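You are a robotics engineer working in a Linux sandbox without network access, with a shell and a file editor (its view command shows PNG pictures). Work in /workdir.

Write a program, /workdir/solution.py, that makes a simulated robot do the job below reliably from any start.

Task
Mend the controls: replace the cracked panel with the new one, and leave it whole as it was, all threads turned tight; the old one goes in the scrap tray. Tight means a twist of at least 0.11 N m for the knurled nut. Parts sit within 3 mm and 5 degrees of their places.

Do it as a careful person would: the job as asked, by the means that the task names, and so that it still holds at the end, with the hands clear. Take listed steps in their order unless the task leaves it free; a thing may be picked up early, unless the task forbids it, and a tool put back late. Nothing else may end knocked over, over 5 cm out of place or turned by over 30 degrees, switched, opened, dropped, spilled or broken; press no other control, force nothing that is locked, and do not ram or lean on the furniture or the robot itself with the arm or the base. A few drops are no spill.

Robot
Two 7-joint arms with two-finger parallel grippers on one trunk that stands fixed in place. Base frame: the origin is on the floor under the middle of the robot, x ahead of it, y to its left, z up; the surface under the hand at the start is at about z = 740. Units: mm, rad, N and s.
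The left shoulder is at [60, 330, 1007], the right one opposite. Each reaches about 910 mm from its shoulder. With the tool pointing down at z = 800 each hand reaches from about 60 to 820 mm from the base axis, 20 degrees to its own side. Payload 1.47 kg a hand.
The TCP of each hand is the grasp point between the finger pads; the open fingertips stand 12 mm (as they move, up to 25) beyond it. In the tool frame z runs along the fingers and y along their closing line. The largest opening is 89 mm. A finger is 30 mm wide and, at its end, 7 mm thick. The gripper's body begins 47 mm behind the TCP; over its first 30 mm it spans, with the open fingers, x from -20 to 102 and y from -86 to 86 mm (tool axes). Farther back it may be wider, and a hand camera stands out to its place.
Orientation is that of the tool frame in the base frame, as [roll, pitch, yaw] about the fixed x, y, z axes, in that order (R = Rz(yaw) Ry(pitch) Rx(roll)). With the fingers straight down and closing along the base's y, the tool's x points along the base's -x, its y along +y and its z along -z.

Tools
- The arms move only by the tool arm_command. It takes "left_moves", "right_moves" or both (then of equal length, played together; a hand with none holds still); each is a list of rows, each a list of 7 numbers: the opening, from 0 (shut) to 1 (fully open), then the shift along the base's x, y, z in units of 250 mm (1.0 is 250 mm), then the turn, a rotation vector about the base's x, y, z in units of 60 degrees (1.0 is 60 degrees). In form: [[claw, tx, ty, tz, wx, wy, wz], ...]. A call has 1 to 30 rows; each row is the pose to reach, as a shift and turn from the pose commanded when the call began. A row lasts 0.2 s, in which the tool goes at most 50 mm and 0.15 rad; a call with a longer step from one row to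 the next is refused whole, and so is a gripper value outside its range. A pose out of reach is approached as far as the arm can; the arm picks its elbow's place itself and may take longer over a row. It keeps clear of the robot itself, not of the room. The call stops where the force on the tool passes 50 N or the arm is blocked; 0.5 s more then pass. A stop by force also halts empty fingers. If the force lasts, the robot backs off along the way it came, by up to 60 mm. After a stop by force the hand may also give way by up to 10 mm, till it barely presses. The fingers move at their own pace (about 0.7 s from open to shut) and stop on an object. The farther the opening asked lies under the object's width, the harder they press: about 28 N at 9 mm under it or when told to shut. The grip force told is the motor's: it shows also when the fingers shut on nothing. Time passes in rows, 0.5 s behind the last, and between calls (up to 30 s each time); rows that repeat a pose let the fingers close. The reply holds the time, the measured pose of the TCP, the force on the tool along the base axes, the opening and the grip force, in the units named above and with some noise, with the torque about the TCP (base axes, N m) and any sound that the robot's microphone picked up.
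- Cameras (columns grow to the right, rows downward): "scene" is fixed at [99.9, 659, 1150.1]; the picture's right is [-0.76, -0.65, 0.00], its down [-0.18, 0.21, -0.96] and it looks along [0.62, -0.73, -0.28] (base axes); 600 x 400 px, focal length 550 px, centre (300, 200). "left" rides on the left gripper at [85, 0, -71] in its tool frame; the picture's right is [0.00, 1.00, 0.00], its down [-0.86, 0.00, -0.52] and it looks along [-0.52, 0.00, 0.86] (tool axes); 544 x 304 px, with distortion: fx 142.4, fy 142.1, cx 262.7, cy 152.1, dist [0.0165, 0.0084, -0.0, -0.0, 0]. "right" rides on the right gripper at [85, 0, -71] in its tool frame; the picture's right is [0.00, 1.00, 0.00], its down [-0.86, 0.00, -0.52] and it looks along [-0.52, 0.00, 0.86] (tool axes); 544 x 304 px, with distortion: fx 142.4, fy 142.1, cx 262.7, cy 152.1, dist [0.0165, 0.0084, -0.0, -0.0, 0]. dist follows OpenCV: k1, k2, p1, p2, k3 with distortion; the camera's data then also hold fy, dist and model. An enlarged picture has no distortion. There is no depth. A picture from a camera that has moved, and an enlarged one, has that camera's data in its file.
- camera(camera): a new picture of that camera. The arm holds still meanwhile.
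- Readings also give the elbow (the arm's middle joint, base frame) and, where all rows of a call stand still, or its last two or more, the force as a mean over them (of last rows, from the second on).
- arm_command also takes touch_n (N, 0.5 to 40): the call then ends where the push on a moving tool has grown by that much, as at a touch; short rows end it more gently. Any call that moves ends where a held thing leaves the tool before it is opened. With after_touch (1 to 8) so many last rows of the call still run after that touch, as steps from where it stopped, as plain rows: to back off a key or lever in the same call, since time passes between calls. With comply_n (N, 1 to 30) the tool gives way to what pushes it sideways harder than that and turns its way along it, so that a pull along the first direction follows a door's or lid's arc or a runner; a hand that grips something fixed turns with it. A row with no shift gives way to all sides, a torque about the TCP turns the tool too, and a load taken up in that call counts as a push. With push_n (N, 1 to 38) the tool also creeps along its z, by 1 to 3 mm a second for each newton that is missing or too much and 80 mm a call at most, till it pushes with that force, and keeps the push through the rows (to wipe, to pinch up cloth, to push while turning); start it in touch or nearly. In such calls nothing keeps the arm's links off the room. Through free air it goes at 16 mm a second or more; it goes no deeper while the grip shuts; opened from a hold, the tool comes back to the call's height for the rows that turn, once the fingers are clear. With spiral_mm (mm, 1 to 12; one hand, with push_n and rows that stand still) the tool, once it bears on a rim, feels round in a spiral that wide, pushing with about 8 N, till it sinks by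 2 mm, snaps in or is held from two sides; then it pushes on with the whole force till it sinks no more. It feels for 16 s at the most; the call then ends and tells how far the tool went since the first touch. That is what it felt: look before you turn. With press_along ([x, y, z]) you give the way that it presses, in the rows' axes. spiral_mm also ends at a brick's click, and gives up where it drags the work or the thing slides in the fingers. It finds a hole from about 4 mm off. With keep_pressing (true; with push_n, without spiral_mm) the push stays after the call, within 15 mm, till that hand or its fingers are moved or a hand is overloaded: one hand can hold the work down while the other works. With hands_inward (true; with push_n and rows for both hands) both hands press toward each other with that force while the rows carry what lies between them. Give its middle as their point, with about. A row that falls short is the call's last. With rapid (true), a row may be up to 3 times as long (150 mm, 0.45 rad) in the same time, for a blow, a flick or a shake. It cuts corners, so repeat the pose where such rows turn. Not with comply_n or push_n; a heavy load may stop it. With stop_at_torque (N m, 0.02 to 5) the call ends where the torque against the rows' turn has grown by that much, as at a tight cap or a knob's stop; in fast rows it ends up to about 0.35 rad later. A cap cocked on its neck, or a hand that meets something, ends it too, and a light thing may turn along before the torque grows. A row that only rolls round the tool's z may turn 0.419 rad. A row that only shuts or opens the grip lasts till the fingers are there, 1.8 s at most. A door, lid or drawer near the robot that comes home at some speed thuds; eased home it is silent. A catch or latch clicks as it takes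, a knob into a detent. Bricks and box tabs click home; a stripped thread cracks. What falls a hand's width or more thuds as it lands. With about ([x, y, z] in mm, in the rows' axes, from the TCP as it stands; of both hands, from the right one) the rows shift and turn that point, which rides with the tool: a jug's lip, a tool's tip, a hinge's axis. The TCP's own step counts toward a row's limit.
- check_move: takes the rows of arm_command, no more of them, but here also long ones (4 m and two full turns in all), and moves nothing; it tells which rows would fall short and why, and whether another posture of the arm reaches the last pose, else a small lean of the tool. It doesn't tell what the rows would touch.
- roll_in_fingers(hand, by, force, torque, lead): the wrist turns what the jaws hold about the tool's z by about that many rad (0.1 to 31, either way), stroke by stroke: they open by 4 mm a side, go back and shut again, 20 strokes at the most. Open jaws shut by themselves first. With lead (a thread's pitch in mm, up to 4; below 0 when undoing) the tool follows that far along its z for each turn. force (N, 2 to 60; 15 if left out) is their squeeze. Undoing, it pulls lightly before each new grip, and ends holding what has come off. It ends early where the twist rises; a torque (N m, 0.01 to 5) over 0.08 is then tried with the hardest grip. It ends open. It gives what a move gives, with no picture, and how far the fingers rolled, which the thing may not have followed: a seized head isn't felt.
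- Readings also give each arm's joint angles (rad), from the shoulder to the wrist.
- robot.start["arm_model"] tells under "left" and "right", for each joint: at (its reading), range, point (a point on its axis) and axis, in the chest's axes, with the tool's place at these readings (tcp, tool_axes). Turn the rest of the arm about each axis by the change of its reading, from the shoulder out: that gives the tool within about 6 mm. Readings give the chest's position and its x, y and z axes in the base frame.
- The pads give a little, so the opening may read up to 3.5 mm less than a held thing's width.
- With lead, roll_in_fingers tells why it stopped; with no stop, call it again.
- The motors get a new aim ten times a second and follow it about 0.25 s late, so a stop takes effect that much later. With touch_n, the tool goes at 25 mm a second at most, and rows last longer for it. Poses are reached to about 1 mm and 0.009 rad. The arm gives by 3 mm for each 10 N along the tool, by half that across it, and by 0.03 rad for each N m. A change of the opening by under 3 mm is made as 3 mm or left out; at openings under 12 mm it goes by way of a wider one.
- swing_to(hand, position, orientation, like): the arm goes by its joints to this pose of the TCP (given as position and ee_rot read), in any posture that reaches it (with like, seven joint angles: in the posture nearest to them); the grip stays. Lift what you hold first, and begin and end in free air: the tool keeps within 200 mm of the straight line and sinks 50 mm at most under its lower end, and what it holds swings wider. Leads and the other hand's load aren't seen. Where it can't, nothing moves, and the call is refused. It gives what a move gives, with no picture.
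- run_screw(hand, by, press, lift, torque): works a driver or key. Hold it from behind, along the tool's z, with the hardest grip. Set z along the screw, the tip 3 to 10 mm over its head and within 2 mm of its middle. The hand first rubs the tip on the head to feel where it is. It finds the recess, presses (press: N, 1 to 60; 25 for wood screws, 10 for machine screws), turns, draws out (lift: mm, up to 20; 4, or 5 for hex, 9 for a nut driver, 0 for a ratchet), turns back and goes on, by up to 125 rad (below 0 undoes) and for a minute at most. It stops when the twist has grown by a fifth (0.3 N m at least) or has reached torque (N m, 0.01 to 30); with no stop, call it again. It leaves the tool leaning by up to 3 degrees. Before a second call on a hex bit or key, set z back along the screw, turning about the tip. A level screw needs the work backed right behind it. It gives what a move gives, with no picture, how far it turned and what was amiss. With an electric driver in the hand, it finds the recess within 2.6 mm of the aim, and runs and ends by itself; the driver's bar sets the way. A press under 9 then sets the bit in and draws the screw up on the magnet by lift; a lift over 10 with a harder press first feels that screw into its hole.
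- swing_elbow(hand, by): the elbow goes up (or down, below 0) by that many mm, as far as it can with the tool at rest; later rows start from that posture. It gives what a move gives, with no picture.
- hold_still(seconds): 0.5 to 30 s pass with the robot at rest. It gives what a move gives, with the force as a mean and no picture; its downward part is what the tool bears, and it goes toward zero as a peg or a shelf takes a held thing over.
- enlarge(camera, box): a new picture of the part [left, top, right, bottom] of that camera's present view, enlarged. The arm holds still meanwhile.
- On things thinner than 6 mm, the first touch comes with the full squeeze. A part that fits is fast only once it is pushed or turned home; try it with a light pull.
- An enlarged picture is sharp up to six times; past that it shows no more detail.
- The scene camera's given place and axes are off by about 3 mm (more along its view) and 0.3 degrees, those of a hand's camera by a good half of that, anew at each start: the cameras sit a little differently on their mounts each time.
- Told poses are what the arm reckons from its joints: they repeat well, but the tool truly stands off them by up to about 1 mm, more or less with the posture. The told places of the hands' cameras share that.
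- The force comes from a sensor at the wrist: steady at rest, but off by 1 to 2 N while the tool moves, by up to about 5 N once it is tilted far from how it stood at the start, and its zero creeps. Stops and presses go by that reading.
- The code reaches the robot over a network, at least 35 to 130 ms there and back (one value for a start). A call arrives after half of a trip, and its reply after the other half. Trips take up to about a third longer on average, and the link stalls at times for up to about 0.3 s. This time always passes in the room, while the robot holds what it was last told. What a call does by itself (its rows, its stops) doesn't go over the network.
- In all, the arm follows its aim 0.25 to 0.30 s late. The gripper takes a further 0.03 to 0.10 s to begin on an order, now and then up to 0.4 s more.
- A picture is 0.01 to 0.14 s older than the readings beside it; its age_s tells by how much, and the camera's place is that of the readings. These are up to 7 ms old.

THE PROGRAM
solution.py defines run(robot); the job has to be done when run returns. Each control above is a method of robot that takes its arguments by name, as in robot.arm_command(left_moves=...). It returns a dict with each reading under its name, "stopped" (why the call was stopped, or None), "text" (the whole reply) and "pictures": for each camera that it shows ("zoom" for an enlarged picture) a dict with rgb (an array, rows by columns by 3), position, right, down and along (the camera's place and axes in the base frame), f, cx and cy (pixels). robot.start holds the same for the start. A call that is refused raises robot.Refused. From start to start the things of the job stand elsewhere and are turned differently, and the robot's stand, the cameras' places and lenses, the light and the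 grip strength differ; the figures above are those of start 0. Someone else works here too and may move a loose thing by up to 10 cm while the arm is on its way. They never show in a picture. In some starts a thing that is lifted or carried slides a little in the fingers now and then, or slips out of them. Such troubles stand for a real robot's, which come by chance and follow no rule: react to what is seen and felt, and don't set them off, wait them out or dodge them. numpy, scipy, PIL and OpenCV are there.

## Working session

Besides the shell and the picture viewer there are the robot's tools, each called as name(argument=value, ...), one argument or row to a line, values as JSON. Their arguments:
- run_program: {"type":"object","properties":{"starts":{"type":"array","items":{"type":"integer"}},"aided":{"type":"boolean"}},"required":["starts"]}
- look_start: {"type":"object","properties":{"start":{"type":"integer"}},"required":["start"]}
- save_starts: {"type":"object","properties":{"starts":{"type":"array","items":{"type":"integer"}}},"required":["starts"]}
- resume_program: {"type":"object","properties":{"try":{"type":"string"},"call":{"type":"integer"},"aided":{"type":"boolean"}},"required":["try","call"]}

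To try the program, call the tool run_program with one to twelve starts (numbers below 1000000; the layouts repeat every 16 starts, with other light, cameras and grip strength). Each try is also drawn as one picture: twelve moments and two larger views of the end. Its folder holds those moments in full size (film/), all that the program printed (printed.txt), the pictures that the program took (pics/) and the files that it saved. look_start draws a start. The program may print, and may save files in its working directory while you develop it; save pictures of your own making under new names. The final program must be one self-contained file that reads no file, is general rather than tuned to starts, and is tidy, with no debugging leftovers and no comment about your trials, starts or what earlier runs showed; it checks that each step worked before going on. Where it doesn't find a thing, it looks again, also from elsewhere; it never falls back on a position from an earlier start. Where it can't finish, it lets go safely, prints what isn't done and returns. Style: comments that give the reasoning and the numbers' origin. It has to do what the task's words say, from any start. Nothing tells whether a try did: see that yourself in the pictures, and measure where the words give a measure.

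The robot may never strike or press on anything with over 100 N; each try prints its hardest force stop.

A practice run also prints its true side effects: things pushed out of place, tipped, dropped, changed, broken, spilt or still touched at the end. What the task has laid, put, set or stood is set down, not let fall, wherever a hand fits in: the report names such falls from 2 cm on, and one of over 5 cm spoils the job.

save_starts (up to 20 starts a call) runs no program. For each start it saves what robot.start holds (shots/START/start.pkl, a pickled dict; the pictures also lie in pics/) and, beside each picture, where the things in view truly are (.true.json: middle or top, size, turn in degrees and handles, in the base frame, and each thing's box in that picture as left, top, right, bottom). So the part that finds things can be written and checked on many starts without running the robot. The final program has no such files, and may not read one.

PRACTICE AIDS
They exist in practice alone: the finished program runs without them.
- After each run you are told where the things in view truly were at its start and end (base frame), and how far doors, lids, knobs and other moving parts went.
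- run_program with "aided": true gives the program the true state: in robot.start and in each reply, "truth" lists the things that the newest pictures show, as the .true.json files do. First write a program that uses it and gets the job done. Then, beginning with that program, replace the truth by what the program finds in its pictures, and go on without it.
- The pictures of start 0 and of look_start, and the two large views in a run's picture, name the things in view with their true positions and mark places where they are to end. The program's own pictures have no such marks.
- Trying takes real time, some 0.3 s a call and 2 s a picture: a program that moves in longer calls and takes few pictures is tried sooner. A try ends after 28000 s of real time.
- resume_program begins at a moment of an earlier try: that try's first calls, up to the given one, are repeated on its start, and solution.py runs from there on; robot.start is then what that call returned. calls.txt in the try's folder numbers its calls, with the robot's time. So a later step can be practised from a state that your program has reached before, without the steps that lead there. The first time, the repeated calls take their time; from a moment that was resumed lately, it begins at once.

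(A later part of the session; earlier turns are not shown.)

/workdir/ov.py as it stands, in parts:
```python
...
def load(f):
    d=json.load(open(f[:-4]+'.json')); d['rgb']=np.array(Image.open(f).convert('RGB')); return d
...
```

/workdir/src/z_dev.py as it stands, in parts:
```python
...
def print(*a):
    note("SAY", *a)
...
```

View /workdir/runs/028_start1009/film.png

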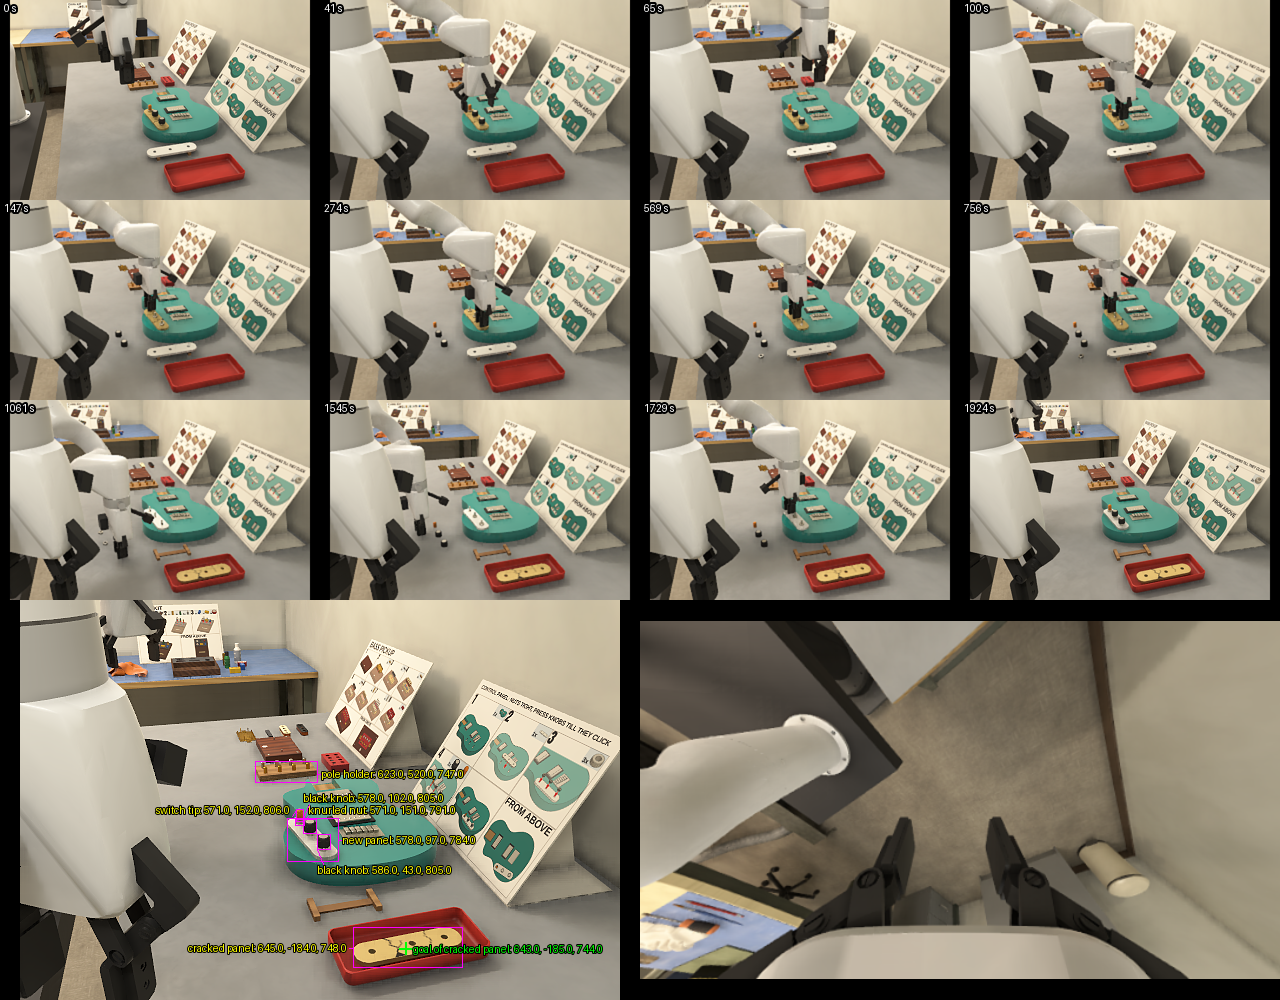

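```bash
cd /workdir; head -c 1500 runs/028_start1009/calls.txt; echo; grep -n "roll_in" runs/028_start1009/calls.txt | cut -c1-330 | tail -32; cat runs/028_start1009/printed.txt; ls runs/028_start1009/pics | wc -l
```

```text
1 4.4 s arm_command
2 6.6 s arm_command
3 6.7 s camera
4 8.7 s arm_command
5 8.8 s camera
6 10.4 s arm_command
7 16.0 s arm_command
8 17.8 s arm_command
9 21.6 s arm_command
10 25.0 s arm_command
11 26.9 s arm_command
12 28.5 s arm_command
13 34.1 s arm_command
14 35.5 s arm_command
15 35.5 s enlarge
16 37.2 s arm_command
17 37.2 s enlarge
18 40.9 s arm_command
19 40.9 s enlarge
20 44.5 s arm_command
21 44.6 s enlarge
22 46.2 s arm_command
23 46.3 s enlarge
24 49.9 s arm_command
25 50.0 s enlarge
26 53.6 s arm_command
27 53.7 s camera
28 59.3 s arm_command
29 61.1 s arm_command
30 61.1 s camera
31 63.2 s arm_command
32 63.2 s enlarge
33 65.2 s arm_command
34 65.3 s camera
35 67.3 s arm_command
36 67.4 s enlarge
37 69.4 s arm_command
38 69.4 s enlarge
39 71.5 s arm_command
40 71.5 s enlarge
41 77.3 s arm_command
42 79.3 s arm_command
43 79.4 s enlarge
44 81.0 s arm_command
45 82.8 s arm_command
46 84.6 s arm_command
47 86.0 s arm_command
48 87.4 s arm_command
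49 88.8 s arm_command
50 90.2 s arm_command
51 91.6 s arm_command
52 93.0 s arm_command
53 94.5 s arm_command
54 95.9 s arm_command
55 97.3 s arm_command
56 99.7 s arm_command
57 103.3 s arm_command
58 104.7 s arm_command
59 108.2 s arm_command
60 109.6 s arm_command
61 111.4 s arm_command
62 111.5 s enlarge
63 113.5 s arm_command
64 113.6 s enlarge
65 115.2 s arm_command
66 117.0 s arm_command
67 118.4 s arm_command
68 119.8 s arm_command
69 121.2 s arm_command
70 122.8 s arm_command
71 125.2 s arm_command
72 129.0 s arm
100:100 223.4 s roll_in_fingers
102:102 273.9 s roll_in_fingers
103:103 323.3 s roll_in_fingers
108:108 378.3 s roll_in_fingers
109:109 386.9 s roll_in_fingers
123:123 465.4 s roll_in_fingers
127:127 518.2 s roll_in_fingers
130:130 569.4 s roll_in_fingers
131:131 618.1 s roll_in_fingers
133:133 628.1 s roll_in_fingers
147:147 706.5 s roll_in_fingers
149:149 756.0 s roll_in_fingers
151:151 805.4 s roll_in_fingers
154:154 856.8 s roll_in_fingers
157:157 868.1 s roll_in_fingers
258:258 1112.8 s roll_in_fingers
260:260 1151.2 s roll_in_fingers
262:262 1189.2 s roll_in_fingers
265:265 1229.0 s roll_in_fingers
269:269 1245.1 s roll_in_fingers
270:270 1256.4 s roll_in_fingers
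328:328 1387.7 s roll_in_fingers
331:331 1427.2 s roll_in_fingers
334:334 1467.2 s roll_in_fingers
335:335 1512.1 s roll_in_fingers
338:338 1526.1 s roll_in_fingers
368:368 1605.6 s roll_in_fingers
369:369 1642.3 s roll_in_fingers
376:376 1687.7 s roll_in_fingers
380:380 1728.8 s roll_in_fingers
382:382 1741.5 s roll_in_fingers
383:383 1752.5 s roll_in_fingers
Once more, as the jaws did not get the nut.
The new panel is on, its nuts are tight, the caps are home and the old panel is in the tray.
142
```

```bash
cd /workdir && cat src/z_dev.py; cat lg.py rolls.py
```

```text
# ======== DEV ONLY ========
import pickle, traceback, time, base64
np.set_printoptions(precision=2, suppress=True, linewidth=220)
LOG, TXT, DEV = [], [], {"n": 0, "truth": [], "clock": 0}
def fmt(v):
    if isinstance(v, (list, tuple)): return "[" + " ".join(fmt(x) for x in v) + "]"
    if isinstance(v, float): return f"{v:.3f}" if abs(v) < 1 else f"{v:.2f}"
    return str(v)
def note(tag, *a, **k):
    TXT.append(f"#{DEV['n']} ** {tag} " + " ".join(fmt(x) for x in a))
    LOG.append(dict(note=tag, n=DEV["n"], a=a, k=k))
class Spy:
    def __init__(s, robot):
        s.robot, s.start, s.Refused = robot, robot.start, robot.Refused
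    def __getattr__(s, name):
        def call(**k):
            r = getattr(s.robot, name)(**k)
            DEV["n"] += 1; DEV["clock"] = r.get("clock")
            if "truth" in r: DEV["truth"] = r["truth"]
            side = k.get("hand") or k.get("camera") or ("left" if "left_moves" in k else "right")
            if name in ("camera", "enlarge"):
                TXT.append(f"#{DEV['n']} {name} {k}")
                LOG.append(dict(call=name, n=DEV["n"], side=side, opts=k, reply={a: b for a, b in r.items() if a not in ("pictures", "text")}))
                return r
            rows = k.get(side + "_moves")
            opts = {a: b for a, b in k.items() if not a.endswith("_moves") and a not in ("hand", "camera")}
            extra = [l for l in r["text"].split("\n") if not l.startswith(("left_", "right_", "left joints", "right joints", "chest", "clock", "stopped", "truth")) and name not in ("camera", "enlarge")]
            R = Rotation.from_euler("xyz", r[side + "_ee_rot"]).as_matrix()
            TXT.append(f"#{DEV['n']} {r.get('clock')} {name[:4]} {side[0]} {len(rows) if rows else ''} {np.array(rows[-1][1:4]) * 250 if rows else ''} {opts or ''} p={np.array(r[side + '_position'])} yaw={np.degrees(wrap(bearing(R[:, 1]) - np.pi / 2)):.1f} t={(R[:2, 2] * 1000).round()} f={np.array(r[side + '_force'])} gap={r[side + '_finger_gap']} {(r['stopped'] or '')[:130]} {str(extra)[:260] if extra else ''}")
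            LOG.append(dict(call=name, n=DEV["n"], side=side, opts=opts, reply={a: b for a, b in r.items() if a not in ("pictures", "text")}))
            return r
        return call
def things(name):
    return [t for t in DEV["truth"] if name in t["name"] and "centre" in t]
def dev_off(name, point):
    T = things(name.split()[-1] if "panel" not in name else name)
    if not T: return "notruth"
    t = min(T, key=lambda t: np.linalg.norm(np.array(t["centre"]) - point))
    return f"off{(point - np.array(t['centre'])).round(1)} tilt{t['tilt']} yaw{t['yaw']:.0f}"
def snapshot(job):
    keep = lambda o: {k: v for k, v in o.__dict__.items() if k not in ("robot", "left", "right")}
    return pickle.dumps(plain((keep(job), keep(job.left), keep(job.right))))
KINDS = {k.name: k for k in (KNOB, TIP, NUT, OLD_PANEL, NEW_PANEL)}
def plain(o):
    if isinstance(o, Kind): return ("__kind", o.name)
    if isinstance(o, Part): return ("__part", plain(o.__dict__))
    if isinstance(o, dict): return {plain(k): plain(v) for k, v in o.items()}
    if type(o) in (list, tuple): return type(o)(plain(x) for x in o)
    return o
def rich(o):
    if type(o) is tuple and len(o) == 2 and isinstance(o[0], str) and o[0] == "__kind": return KINDS[o[1]]
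    if type(o) is tuple and len(o) == 2 and isinstance(o[0], str) and o[0] == "__part":
        v = Part.__new__(Part); v.__dict__.update(rich(o[1])); return v
    if isinstance(o, dict): return {rich(k): rich(v) for k, v in o.items()}
    if type(o) in (list, tuple): return type(o)(rich(x) for x in o)
    return o
_print = print
def print(*a):
    note("SAY", *a)
def run(robot):
    spy = Spy(robot); snaps = {}; number = -1
    try:
        if RESUME:
            first, DEV["n"], blob = RESUME
            job = Job.__new__(Job); job.left, job.right = Arm.__new__(Arm), Arm.__new__(Arm)
            for o, d in zip((job, job.left, job.right), rich(pickle.loads(base64.b64decode(blob)))): o.__dict__.update(d)
            job.left.robot = job.right.robot = spy
        else:
            first, job = 0, Job(spy)
        DEV["job"] = job
        for number, (name, step) in enumerate(job.steps()):
            if number < first: continue
            TXT.append(f"#{DEV['n']} ==== {number} {name}"); snaps[number] = (DEV["n"], snapshot(job))
            if number == STOP: break
            job.persist(step)
            open("log.txt", "w").write("\n".join(TXT))
        _print("DEV done", number, DEV["n"], sum("SAY" in l for l in TXT), "mishaps")
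    except Exception as e:
        TXT.append(traceback.format_exc()); _print("DEV FAIL", number, DEV["n"], repr(e)[:200])
        try:
            spy.camera(camera="left"); spy.camera(camera="scene")
        except Exception: pass
    open("log.txt", "w").write("\n".join(TXT))
    pickle.dump(dict(log=plain(LOG), snaps=snaps), open("log.pkl", "wb"))
import sys,re
# lg.py RUN [from [to]] : compact log; with 'n' only notes and stops
run=sys.argv[1]; a=[x for x in sys.argv[2:] if x.isdigit()]; notes='n' in sys.argv[2:]
lo=int(a[0]) if a else 0; hi=int(a[1]) if len(a)>1 else 10**9
for l in open(f'runs/{run}/log.txt').read().split('\n'):
    m=re.match(r'#(\d+) ',l)
    if m and not lo<=int(m.group(1))<=hi: continue
    if notes and m and not ('**' in l or '====' in l or 'left the tool' in l or 'heard' in l or ' roll ' in l): continue
    l=re.sub(r'\s+',' ',l); l=re.sub(r'\[ ','[',l); l=re.sub(r' \]',']',l); l=re.sub(r'(\d)\.(?=[ \]])',r'\1',l).replace("'",'').replace('arm_ ','')
    l=re.sub(r'stopped in row (\d+) \(\w+ hand\): the force on the tool changed.*?(\[|$)',r'TOUCH\1 \2',l)
    l=l.replace('the twist at the wrist rose to the torque asked for','TORQUE').replace('it has come off its thread and is still held','OFF').replace('fingers rolled','rolled')
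    print(l[:230])
import sys,glob,pickle,numpy as np
np.set_printoptions(precision=1,suppress=True)
for d in sorted(glob.glob(f'runs/{sys.argv[1]}'),key=lambda s:int(s.split('start')[1])):
    log=pickle.load(open(d+'/log.pkl','rb'))['log']; prev=None; out=[]
    for e in log:
        if 'call' not in e or 'left_position' not in e['reply']: continue
        r=e['reply']
        if e['call']=='roll_in_fingers':
            P=np.array(r['left_position'])
            def nz(r):
                T=[t for t in r.get('truth',[]) if 'nut' in t['name'] and 'centre' in t]
                T=[t for t in T if np.linalg.norm((t['centre']-P)[:2])<15]
                return (T[0]['centre'][2]-3, np.round((P-T[0]['centre'])[:2],1)) if T else (None,None)
            st=(r['stopped'] or '')
            st='TQ' if 'torque' in st else 'OFF' if 'held' in st else 'NOTH' if 'nothing' in st else st[:30]
            z0,z1=nz(prev)[0],nz(r)[0]
            out.append(f"#{e['n']} {e['opts']['by']:.0f}>{r['fingers rolled']:.1f} z{prev['left_position'][2]:.1f}>{P[2]:.1f} n{z0}>{z1} g{r['left_finger_gap']:.0f} {st}")
        prev=r
    print(d[5:]); print('  '+' | '.join(out).replace('.0>','>').replace('.0 ',' '))
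```

```bash
cd /workdir && ls -d runs/024* runs/02[0-3]* runs/01[5-9]* | tr '\n' ' '; cat > t_tq.py <<'EOF'
import sys,glob,pickle,numpy as np
np.set_printoptions(precision=1,suppress=True)
first=True
for d in sorted(glob.glob(f'runs/{sys.argv[1]}'),key=lambda s:int(s.split('start')[1])):
    try: log=pickle.load(open(d+'/log.pkl','rb'))['log']
    except Exception as e: continue
    out=[]
    for e in log:
        if e.get('call')!='roll_in_fingers' or e['opts']['by']<0: continue
        r=e['reply']; P=np.array(r['left_position'])
        T=[t for t in r.get('truth',[]) if 'nut' in t['name'] and 'centre' in t and np.linalg.norm((t['centre']-P)[:2])<15]
        G=[t for t in r.get('truth',[]) if 'new panel' in t['name'] and 'centre' in t]
        if first and T: print(T[0]); print({k:v for k,v in r.items() if k!='truth'}); first=False
        st=(r['stopped'] or '')
        st='TQ' if 'rose to the torque' in st else st[:30]
        if T and T[0]['centre'][2]<791.7:
            out.append(f"#{e['n']} {e['opts']['by']:.0f}>{r['fingers rolled']:.1f} tq{e['opts']['torque']} z{T[0]['centre'][2]} y{T[0]['yaw']:.0f} p{G[0]['yaw'] if G else 0:.0f} {st}")
    print(d[5:]); print('  '+' | '.join(out))
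EOF
python t_tq.py '024_*'
```

```text
runs/015_start0 runs/015_start15 runs/015_start6 runs/015_start9 runs/016_start1 runs/016_start10 runs/016_start11 runs/016_start12 runs/016_start13 runs/016_start14 runs/016_start2 runs/016_start3 runs/016_start4 runs/016_start5 runs/016_start7 runs/016_start8 runs/017_start7 runs/018_start1 runs/018_start13 runs/018_start2 runs/018_start5 runs/019_start0 runs/019_start3 runs/019_start4 runs/019_start6 runs/019_start7 runs/019_start9 runs/020_start0 runs/020_start3 runs/020_start4 runs/020_start6 runs/020_start7 runs/020_start9 runs/021_start10 runs/021_start11 runs/021_start12 runs/021_start13 runs/021_start14 runs/021_start15 runs/021_start5 runs/021_start8 runs/022_start0 runs/022_start1 runs/022_start15 runs/022_start2 runs/022_start3 runs/022_start4 runs/022_start5 runs/022_start6 runs/022_start7 runs/022_start9 runs/023_start0 runs/023_start1 runs/023_start15 runs/023_start2 runs/023_start4 runs/023_start5 runs/023_start6 runs/023_start7 runs/024_start11 runs/024_start12 runs/024_start13 runs/024_start14 runs/024_start15 runs/024_start2 runs/024_start7 runs/024_start8 {'name': 'knurled nut', 'centre': [536.0, -4.0, 797.0], 'size': [17.0, 17.0, 6.0], 'yaw': 75.0, 'tilt': 0, 'foot_top_z': [794.0, 800.0]}
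{'stopped': None, 'clock': 1996.0, 'left_position': [536.3, -3.7, 818.3], 'left_ee_rot': [-3.14, 0.002, -3.009], 'left_force': [0.9, -0.7, -0.1], 'left_mean force': [0.72, -0.77, -0.05], 'left_ft_torque': [0.16, 0.12, -0.02], 'left_finger_gap': 25.2, 'left_grasp_force': 0.2, 'left_joint angles': [0.22, 0.592, 0.459, 1.737, -0.325, 0.887, -2.192], 'left_elbow': [253.0, 262.9, 1223.9], 'right_position': [300.3, -479.9, 1050.0], 'right_ee_rot': [3.141, 0.0, 0.981], 'right_force': [-0.3, -0.2, -0.2], 'right_mean force': [-0.38, -0.16, -0.09], 'right_ft_torque': [0.05, -0.04, 0.02], 'right_finger_gap': 54.0, 'right_grasp_force': 0.0, 'right_joint angles': [1.068, -1.395, -0.724, 2.283, -0.815, 2.032, -0.508], 'right_elbow': [-45.0, -594.0, 1096.9], 'chest position': [-0.0, 0.0, 1006.8], 'chest axes': [[1.0, 0.0, 0.0], [0.0, 1.0, 0.0], [0.0, 0.0, 1.0]], 'fingers rolled': 9.425, 'strokes': 4}
024_start2
  #704 9>9.4 tq0.16 z791.0 y-106 p-82  | #707 3>0.0 tq0.16 z791.0 y-118 p-82 TQ | #710 3>0.0 tq0.16 z791.0 y-119 p-82 TQ | #741 9>9.4 tq0.16 z791.0 y-105 p-83  | #744 3>0.2 tq0.16 z791.0 y-118 p-82 TQ | #745 3>0.0 tq0.16 z791.0 y-119 p-82 TQ | #786 9>9.4 tq0.16 z791.0 y-105 p-83  | #791 3>0.8 tq0.16 z791.0 y-142 p-83 TQ | #792 3>0.0 tq0.16 z791.0 y-143 p-83 TQ
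024_start7
  
024_start8
  #780 9>9.4 tq0.16 z791.0 y-105 p-82  | #781 3>0.0 tq0.16 z791.0 y-117 p-82 TQ | #782 3>0.0 tq0.16 z791.0 y-119 p-82 TQ | #815 9>9.4 tq0.16 z791.0 y-104 p-82  | #818 3>0.2 tq0.16 z791.0 y-118 p-82 TQ | #819 3>0.0 tq0.16 z791.0 y-118 p-82 TQ | #854 9>9.4 tq0.16 z791.0 y-105 p-82  | #857 3>0.2 tq0.16 z791.0 y-119 p-82 TQ | #858 3>1.3 tq0.16 z791.0 y-120 p-82 TQ
024_start11
  #373 9>9.4 tq0.16 z791.0 y-106 p-84  | #375 3>0.0 tq0.16 z791.0 y-118 p-84 TQ | #378 3>0.0 tq0.16 z791.0 y-122 p-84 TQ | #413 9>9.4 tq0.16 z791.0 y-106 p-84  | #415 3>0.0 tq0.16 z791.0 y-117 p-84 TQ | #418 3>0.0 tq0.16 z791.0 y-120 p-84 TQ | #462 9>9.4 tq0.16 z791.0 y-106 p-84  | #465 3>0.2 tq0.16 z791.0 y-118 p-84 TQ | #466 3>0.5 tq0.16 z791.0 y-120 p-84 TQ
024_start12
  #380 9>9.4 tq0.16 z791.0 y-105 p-81  | #382 3>0.0 tq0.16 z791.0 y-118 p-81 TQ | #383 3>0.0 tq0.16 z791.0 y-120 p-81 TQ | #417 9>9.4 tq0.16 z791.0 y-104 p-81  | #420 3>0.2 tq0.16 z791.0 y-119 p-81 TQ | #421 3>0.0 tq0.16 z791.0 y-121 p-81 TQ | #458 9>9.4 tq0.16 z791.0 y-104 p-80  | #459 3>1.4 tq0.16 z791.0 y-175 p-80 TQ | #465 3>0.0 tq0.16 z791.0 y-178 p-81 TQ
024_start13
  #353 9>9.4 tq0.16 z791.0 y-105 p-81  | #355 3>0.0 tq0.16 z791.0 y-118 p-81 TQ | #356 3>0.8 tq0.16 z791.0 y-120 p-81 TQ | #394 9>9.4 tq0.16 z791.0 y-106 p-82  | #396 3>0.0 tq0.16 z791.0 y-117 p-82 TQ | #397 3>0.8 tq0.16 z791.0 y-120 p-82 TQ | #433 9>9.4 tq0.16 z791.0 y-105 p-82  | #436 3>0.2 tq0.16 z791.0 y-119 p-82 TQ | #437 3>0.8 tq0.16 z791.0 y-122 p-82 TQ
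024_start14
  #381 9>9.4 tq0.16 z791.0 y-104 p-81  | #384 3>0.0 tq0.16 z791.0 y-116 p-81 TQ | #385 3>0.0 tq0.16 z791.0 y-121 p-81 TQ | #425 9>9.4 tq0.16 z791.0 y-104 p-81  | #426 3>0.3 tq0.16 z791.0 y-136 p-81 TQ | #427 3>0.8 tq0.16 z791.0 y-140 p-81 TQ | #460 9>9.4 tq0.16 z791.0 y-105 p-81  | #463 3>0.2 tq0.16 z791.0 y-118 p-81 TQ | #464 3>0.0 tq0.16 z791.0 y-121 p-81 TQ
024_start15
  
```

```bash
cd /workdir && sed -n 326,345p runs/028_start1009/calls.txt; cat > solution.py <<'EOF'
import numpy as np
def show(tag, r):
    print(tag, r.get("stopped"), r.get("fingers rolled"), r.get("strokes"), r["left_position"], r["left_ee_rot"], r["left_force"], r["left_ft_torque"], r["left_finger_gap"])
    print("   ", [(t["name"], t["centre"], t["yaw"]) for t in r.get("truth", []) if "centre" in t and ("nut" in t["name"] or "new panel" in t["name"])])
def run(robot):
    show("start", robot.start)
    show("cam", robot.camera(camera="left"))
    for i in range(2):
        show("roll", robot.roll_in_fingers(hand="left", by=3.0, lead=0.01, force=20, torque=0.16))
        show("cam", robot.camera(camera="left"))
EOF
```

```text
326 1356.4 s arm_command
327 1357.8 s arm_command
328 1387.7 s roll_in_fingers
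329 1389.1 s arm_command
330 1390.5 s arm_command
331 1427.2 s roll_in_fingers
332 1428.5 s arm_command
333 1430.0 s arm_command
334 1467.2 s roll_in_fingers
335 1512.1 s roll_in_fingers
336 1513.5 s arm_command
337 1514.9 s arm_command
338 1526.1 s roll_in_fingers
339 1527.5 s arm_command
340 1529.1 s arm_command
341 1533.9 s arm_command
342 1534.0 s enlarge
343 1535.8 s arm_command
344 1535.8 s enlarge
345 1538.3 s arm_command
```

resume_program(
  try="028_start1009",
  call=338,
  aided=true,
)

```text
start 1009: the program crashed; ended at 1526 s after 1 calls; force stops 0; side effects: none; picture: runs/029_start1009/film.png
truly, at the start (base frame, mm): new panel middle [590.0, -62.0, 754.0], turned -1.0 degrees; knurled nut middle [571.0, 150.0, 791.0], turned -90.0 degrees; switch tip middle [571.0, 150.0, 806.0], turned -90.0 degrees; black knob middle [578.0, 101.0, 805.0], turned -90.0 degrees; black knob middle [587.0, 42.0, 805.0], turned -90.0 degrees; cracked panel middle [579.0, 95.0, 784.0], turned -82.0 degrees; scrap tray top [643.0, -185.0, 744.0], turned -90.0 degrees; panel rest middle [590.0, -62.0, 745.0], turned -1.0 degrees; guitar body middle [672.0, 181.0, 774.0], turned -90.0 degrees; scrap tray middle [643.0, -185.0, 752.0], turned -90.0 degrees; gold pole piece middle [569.0, 502.0, 759.0], turned -90.0 degrees; gold pole piece middle [605.0, 502.0, 759.0], turned -90.0 degrees
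truly, at the end (base frame, mm): new panel middle [579.0, 97.0, 784.0], turned -81.0 degrees; knurled nut middle [383.0, 123.0, 743.0], turned -104.0 degrees; switch tip middle [438.0, 154.0, 750.0], turned -91.0 degrees; knurled nut middle [578.0, 102.0, 791.0], turned -104.0 degrees; black knob middle [442.0, 88.0, 749.0], turned -90.0 degrees; knurled nut middle [586.0, 43.0, 791.0], turned -122.0 degrees; black knob middle [452.0, 24.0, 749.0], turned -90.0 degrees; cracked panel middle [645.0, -184.0, 748.0], turned -180.0 degrees; scrap tray top [643.0, -185.0, 744.0], turned -90.0 degrees; guitar body middle [672.0, 182.0, 774.0], turned -90.0 degrees; panel rest middle [590.0, -62.0, 745.0], turned -1.0 degrees; scrap tray middle [643.0, -185.0, 752.0], turned -90.0 degrees; control panel leaflet middle [941.0, 73.0, 873.0], turned -93.0 degrees; pole holder middle [623.0, 520.0, 747.0], turned 0.0 degrees
start the twist at the wrist rose to the torque asked for 0.017 2 [578.4, 102.9, 814.4] [-3.138, 0.0, -2.234] [0.1, 0.4, 0.4] [-0.08, 0.01, 0.0] 24.8
    [('new panel', [579.0, 97.0, 784.0], -81.0), ('knurled nut', [383.0, 123.0, 743.0], -104.0)]
Traceback (most recent call last):
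  File "solution.py", line 7, in run
    show("cam", robot.camera(camera="left"))
    ~~~~^^^^^^^^^^^^^^^^^^^^^^^^^^^^^^^^^^^^
  File "solution.py", line 3, in show
    print(tag, r.get("stopped"), r.get("fingers rolled"), r.get("strokes"), r["left_position"], r["left_ee_rot"], r["left_force"], r["left_ft_torque"], r["left_finger_gap"])
                                                                            ~^^^^^^^^^^^^^^^^^
KeyError: 'left_position'
```

```bash
cd /workdir && cat > solution.py <<'EOF'
import numpy as np
def show(tag, r):
    print(tag, r.get("stopped"), r.get("fingers rolled"), r.get("strokes"), r.get("left_position"), r.get("left_ee_rot"), r.get("left_force"), r.get("left_ft_torque"), r.get("left_finger_gap"))
def nuts(robot):
    r = robot.camera(camera="left")
    print("   ", [(t["name"][:3], t["centre"], t["yaw"]) for t in r.get("truth", []) if "centre" in t and ("nut" in t["name"] or "new panel" in t["name"]) and t["centre"][2] > 770])
def run(robot):
    show("start", robot.start)
    nuts(robot)
    show("shut", robot.arm_command(left_moves=[[0, 0, 0, 0, 0, 0, 0]] * 4))
    for i in range(10):
        show("turn", robot.arm_command(left_moves=[[0, 0, 0, 0, 0, 0, -1.5 / 60]] + [[0, 0, 0, 0, 0, 0, -3 / 60]] * 4))
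        nuts(robot)
    show("open", robot.arm_command(left_moves=[[0.3, 0, 0, 0, 0, 0, 0]] * 4))
    nuts(robot)
EOF
```

```text
(no output)
```

resume_program(
  try="028_start1009",
  call=338,
  aided=true,
)

```text
start 1009: the program ran to its end; ended at 1546 s after 24 calls; force stops 0; side effects: none; picture: runs/030_start1009/film.png
truly, at the start (base frame, mm): new panel middle [590.0, -62.0, 754.0], turned -1.0 degrees; knurled nut middle [571.0, 150.0, 791.0], turned -90.0 degrees; switch tip middle [571.0, 150.0, 806.0], turned -90.0 degrees; black knob middle [578.0, 101.0, 805.0], turned -90.0 degrees; black knob middle [587.0, 42.0, 805.0], turned -90.0 degrees; cracked panel middle [579.0, 95.0, 784.0], turned -82.0 degrees; scrap tray top [643.0, -185.0, 744.0], turned -90.0 degrees; panel rest middle [590.0, -62.0, 745.0], turned -1.0 degrees; guitar body middle [672.0, 181.0, 774.0], turned -90.0 degrees; scrap tray middle [643.0, -185.0, 752.0], turned -90.0 degrees; gold pole piece middle [569.0, 502.0, 759.0], turned -90.0 degrees; gold pole piece middle [605.0, 502.0, 759.0], turned -90.0 degrees
truly, at the end (base frame, mm): new panel middle [579.0, 97.0, 784.0], turned -81.0 degrees; knurled nut middle [383.0, 123.0, 743.0], turned -104.0 degrees; switch tip middle [438.0, 154.0, 750.0], turned -91.0 degrees; knurled nut middle [578.0, 102.0, 791.0], turned -106.0 degrees; black knob middle [442.0, 88.0, 749.0], turned -90.0 degrees; knurled nut middle [586.0, 43.0, 791.0], turned -122.0 degrees; black knob middle [452.0, 24.0, 749.0], turned -90.0 degrees; cracked panel middle [645.0, -184.0, 748.0], turned -180.0 degrees; scrap tray top [643.0, -185.0, 744.0], turned -90.0 degrees; guitar body middle [672.0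, 182.0, 774.0], turned -90.0 degrees; panel rest middle [590.0, -62.0, 745.0], turned -1.0 degrees; scrap tray middle [643.0, -185.0, 752.0], turned -90.0 degrees; control panel leaflet middle [941.0, 73.0, 873.0], turned -93.0 degrees; gold pole piece middle [569.0, 502.0, 759.0], turned -90.0 degrees; gold pole piece middle [605.0, 502.0, 759.0], turned -90.0 degrees; gold pole piece middle [641.0, 502.0, 759.0], turned -90.0 degrees
 [578.7, 103.1, 814.4] [-3.138, 0.0, -2.281] [0.3, 0.6, 0.4] [-0.19, -0.07, 0.15] 15.8
    [('new', [579.0, 97.0, 784.0], -81.0), ('knu', [578.0, 102.0, 791.0], -104.0), ('knu', [586.0, 43.0, 791.0], -122.0)]
turn None None None [578.6, 102.9, 814.4] [-3.138, 0.002, -2.335] [-0.4, 0.2, 0.5] [-0.09, -0.04, 0.15] 16.6
    [('new', [579.0, 97.0, 784.0], -81.0), ('knu', [578.0, 102.0, 791.0], -105.0), ('knu', [586.0, 43.0, 791.0], -122.0)]
turn None None None [578.8, 103.1, 814.4] [-3.138, 0.002, -2.382] [0.3, 0.6, 0.3] [-0.09, -0.03, 0.14] 16.6
    [('new', [579.0, 97.0, 784.0], -81.0), ('knu', [578.0, 102.0, 791.0], -105.0), ('knu', [586.0, 43.0, 791.0], -122.0)]
turn None None None [578.8, 103.1, 814.5] [-3.138, 0.002, -2.436] [0.6, 0.6, 0.4] [-0.07, 0.0, 0.12] 16.9
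    [('new', [579.0, 97.0, 784.0], -81.0), ('knu', [578.0, 102.0, 791.0], -105.0), ('knu', [586.0, 43.0, 791.0], -122.0)]
turn None None None [578.6, 102.9, 814.5] [-3.138, 0.001, -2.489] [-0.3, 0.2, 0.6] [-0.08, 0.0, 0.11] 16.9
    [('new', [579.0, 97.0, 784.0], -81.0), ('knu', [578.0, 102.0, 791.0], -105.0), ('knu', [586.0, 43.0, 791.0], -122.0)]
turn None None None [578.7, 102.9, 814.5] [-3.138, 0.002, -2.541] [0.0, 0.2, 0.3] [-0.05, -0.02, 0.12] 16.9
    [('new', [579.0, 97.0, 784.0], -81.0), ('knu', [578.0, 102.0, 791.0], -106.0), ('knu', [586.0, 43.0, 791.0], -122.0)]
turn None None None [578.9, 103.0, 814.5] [-3.138, 0.004, -2.594] [0.6, 0.4, 0.3] [-0.09, -0.03, 0.12] 16.9
    [('new', [579.0, 97.0, 784.0], -81.0), ('knu', [578.0, 102.0, 791.0], -106.0), ('knu', [586.0, 43.0, 791.0], -122.0)]
turn None None None [578.7, 102.7, 814.5] [-3.14, -0.002, -2.646] [0.0, 0.1, 0.5] [-0.08, -0.04, 0.04] 16.9
    [('new', [579.0, 97.0, 784.0], -81.0), ('knu', [578.0, 102.0, 791.0], -106.0), ('knu', [586.0, 43.0, 791.0], -122.0)]
turn None None None [578.6, 102.6, 814.5] [-3.14, -0.002, -2.702] [-0.5, 0.7, 0.6] [-0.13, -0.02, 0.07] 16.9
    [('new', [579.0, 97.0, 784.0], -81.0), ('knu', [578.0, 102.0, 791.0], -106.0), ('knu', [586.0, 43.0, 791.0], -122.0)]
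turn None None None [578.8, 102.7, 814.5] [-3.14, 0.0, -2.756] [0.5, 0.3, 0.6] [-0.08, -0.01, 0.01] 16.9
    [('new', [579.0, 97.0, 784.0], -81.0), ('knu', [578.0, 102.0, 791.0], -106.0), ('knu', [586.0, 43.0, 791.0], -122.0)]
open None None None [578.2, 103.0, 814.2] [-3.14, 0.0, -2.756] [0.1, 0.5, 0.3] [-0.08, 0.02, 0.0] 26.6
    [('new', [579.0, 97.0, 784.0], -81.0), ('knu', [578.0, 102.0, 791.0], -106.0), ('knu', [586.0, 43.0, 791.0], -122.0)]
```

```bash
cd /workdir; cp old/solution_028.py solution.py; ls runs/028_start1001/pics | sed -n '1,24p' | tr '\n' ' '; ls runs/028_start1001/pics | tail -8 | tr '\n' ' '; cat > t_yaw.py <<'EOF'
import sys,glob,pickle,numpy as np
from scipy.spatial.transform import Rotation
for d in sys.argv[1:]:
    L=pickle.load(open(f'runs/{d}/log.pkl','rb')); log=L['log']; n0=L['snaps'][12][0]; n1=L['snaps'][13][0]
    print(d)
    for e in log:
        if 'call' not in e or not n0<=e['n']<=n1+2: continue
        r=e['reply']
        T=[(t['centre'],t['yaw']) for t in r.get('truth',[]) if 'knob' in t['name'] and 'centre' in t]
        if 'left_position' in r:
            R=Rotation.from_euler('xyz',r['left_ee_rot']).as_matrix()
            print(e['n'],e['opts'],r['left_position'],round(np.degrees(np.arctan2(R[1,1],R[0,1]))-90,1),r['left_finger_gap'],T)
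EOF
python t_yaw.py 024_start11 | cut -c1-230
```

```text
000_left.json 000_left.png 000_right.json 000_right.png 000_scene.json 000_scene.png 005_left.json 005_left.png 007_left.json 007_left.png 022_zoom.json 022_zoom.png 024_zoom.json 024_zoom.png 027_zoom.json 027_zoom.png 029_zoom.json 029_zoom.png 032_zoom.json 032_zoom.png 036_zoom.json 036_zoom.png 038_left.json 038_left.png 480_zoom.json 480_zoom.png 482_zoom.json 482_zoom.png 494_zoom.json 494_zoom.png 515_zoom.json 515_zoom.png 024_start11
471 {} [581.8, 47.4, 864.8] -172.8 36.8 [([446.0, 88.0, 749.0], -90.0), ([451.0, 24.0, 749.0], -90.0)]
473 {} [450.9, 25.0, 857.0] -172.9 36.8 [([446.0, 88.0, 749.0], -90.0), ([451.0, 24.0, 749.0], -90.0)]
475 {} [451.0, 25.0, 857.1] -172.9 33.9 [([446.0, 88.0, 749.0], -90.0), ([451.0, 24.0, 749.0], -90.0)]
476 {'touch_n': 5.0} [451.5, 25.0, 775.4] -172.9 33.9 [([446.0, 88.0, 749.0], -90.0), ([451.0, 24.0, 749.0], -90.0)]
477 {'touch_n': 4.0} [451.2, 24.7, 769.7] -172.9 33.9 [([446.0, 88.0, 749.0], -90.0), ([451.0, 24.0, 749.0], -90.0)]
478 {} [451.2, 25.0, 768.8] -172.9 33.9 [([446.0, 88.0, 749.0], -90.0), ([451.0, 24.0, 749.0], -90.0)]
479 {} [451.4, 24.1, 768.7] -172.9 33.9 [([446.0, 88.0, 749.0], -90.0), ([451.0, 24.0, 749.0], -90.0)]
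480 {} [451.2, 23.9, 767.7] -172.9 33.9 [([446.0, 88.0, 749.0], -90.0), ([451.0, 24.0, 749.0], -90.0)]
481 {} [451.2, 24.0, 767.7] -172.9 22.7 [([446.0, 88.0, 749.0], -90.0), ([451.0, 24.0, 749.0], -91.0)]
482 {} [451.0, 24.4, 785.2] -172.9 22.7 [([446.0, 88.0, 749.0], -90.0), ([451.0, 24.0, 767.0], -91.0)]
483 {} [451.2, 24.4, 798.3] -172.9 22.7 [([446.0, 88.0, 749.0], -90.0), ([451.0, 24.0, 780.0], -91.0)]
484 {} [581.5, 47.3, 840.6] -172.8 22.7 [([446.0, 88.0, 749.0], -90.0), ([581.0, 47.0, 822.0], -91.0)]
486 {} [583.6, 46.9, 839.4] -172.9 22.7 [([446.0, 88.0, 749.0], -90.0), ([583.0, 47.0, 821.0], -91.0)]
487 {} [583.6, 46.9, 839.3] -172.9 22.7 [([446.0, 88.0, 749.0], -90.0), ([583.0, 47.0, 821.0], -91.0)]
488 {} [582.4, 47.6, 838.4] -172.9 22.7 [([446.0, 88.0, 749.0], -90.0), ([582.0, 47.0, 820.0], -91.0)]
489 {} [583.1, 47.8, 839.6] -172.9 22.7 [([446.0, 88.0, 749.0], -90.0), ([583.0, 48.0, 821.0], -91.0)]
490 {} [583.2, 48.0, 838.4] -172.9 22.7 [([446.0, 88.0, 749.0], -90.0), ([583.0, 48.0, 820.0], -91.0)]
491 {} [582.8, 46.6, 838.4] -172.9 22.7 [([446.0, 88.0, 749.0], -90.0), ([582.0, 46.0, 820.0], -91.0)]
492 {} [583.6, 46.9, 839.4] -172.9 22.7 [([446.0, 88.0, 749.0], -90.0), ([583.0, 47.0, 821.0], -91.0)]
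493 {'touch_n': 3.0} [582.9, 47.3, 834.9] -172.9 22.7 [([446.0, 88.0, 749.0], -90.0), ([583.0, 47.0, 816.0], -91.0)]
494 {'push_n': 8, 'press_along': [0, 0, -1], 'comply_n': 1} [582.0, 47.2, 824.2] -172.9 22.7 [([446.0, 88.0, 749.0], -90.0), ([582.0, 47.0, 806.0], -92.0)]
495 {'push_n': 20, 'comply_n': 2} [581.8, 47.0, 821.3] -172.7 22.4 [([446.0, 88.0, 749.0], -90.0), ([582.0, 47.0, 805.0], -95.0)]
496 {} [581.8, 47.0, 821.2] -172.6 34.4 [([446.0, 88.0, 749.0], -90.0), ([582.0, 47.0, 805.0], -95.0)]
497 {} [578.1, 48.9, 843.8] -172.6 34.4 [([446.0, 88.0, 749.0], -90.0), ([582.0, 47.0, 805.0], -95.0)]
498 {} [581.2, 46.9, 857.0] -172.6 34.4 [([446.0, 88.0, 749.0], -90.0), ([582.0, 47.0, 805.0], -95.0)]
499 {} [581.3, 47.0, 856.9] -172.6 0.0 [([446.0, 88.0, 749.0], -90.0), ([582.0, 47.0, 805.0], -95.0)]
500 {'touch_n': 3.0} [581.9, 46.8, 838.0] -172.6 0.0 [([446.0, 88.0, 749.0], -90.0), ([582.0, 47.0, 805.0], -95.0)]
501 {} [581.3, 47.2, 857.0] -172.6 0.0 [([446.0, 88.0, 749.0], -90.0), ([582.0, 47.0, 805.0], -95.0)]
502 {} [574.5, 106.6, 864.7] -173.6 0.0 [([446.0, 88.0, 749.0], -90.0), ([582.0, 47.0, 805.0], -95.0)]
```

```bash
cd /workdir && python -c "
from PIL import Image
a=Image.open('runs/028_start1001/pics/024_zoom.png'); b=Image.open('runs/028_start1001/pics/515_zoom.png'); c=Image.open('runs/028_start1001/pics/029_zoom.png'); d=Image.open('runs/028_start1001/pics/494_zoom.png')
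print(a.size,b.size)
W,H=a.size
s=Image.new('RGB',(2*W,2*H))
for i,im in enumerate((a,b,c,d)): s.paste(im,(i%2*W,i//2*H))
s.save('tmp/a.png')"
```

```text
(544, 307) (544, 307)
```

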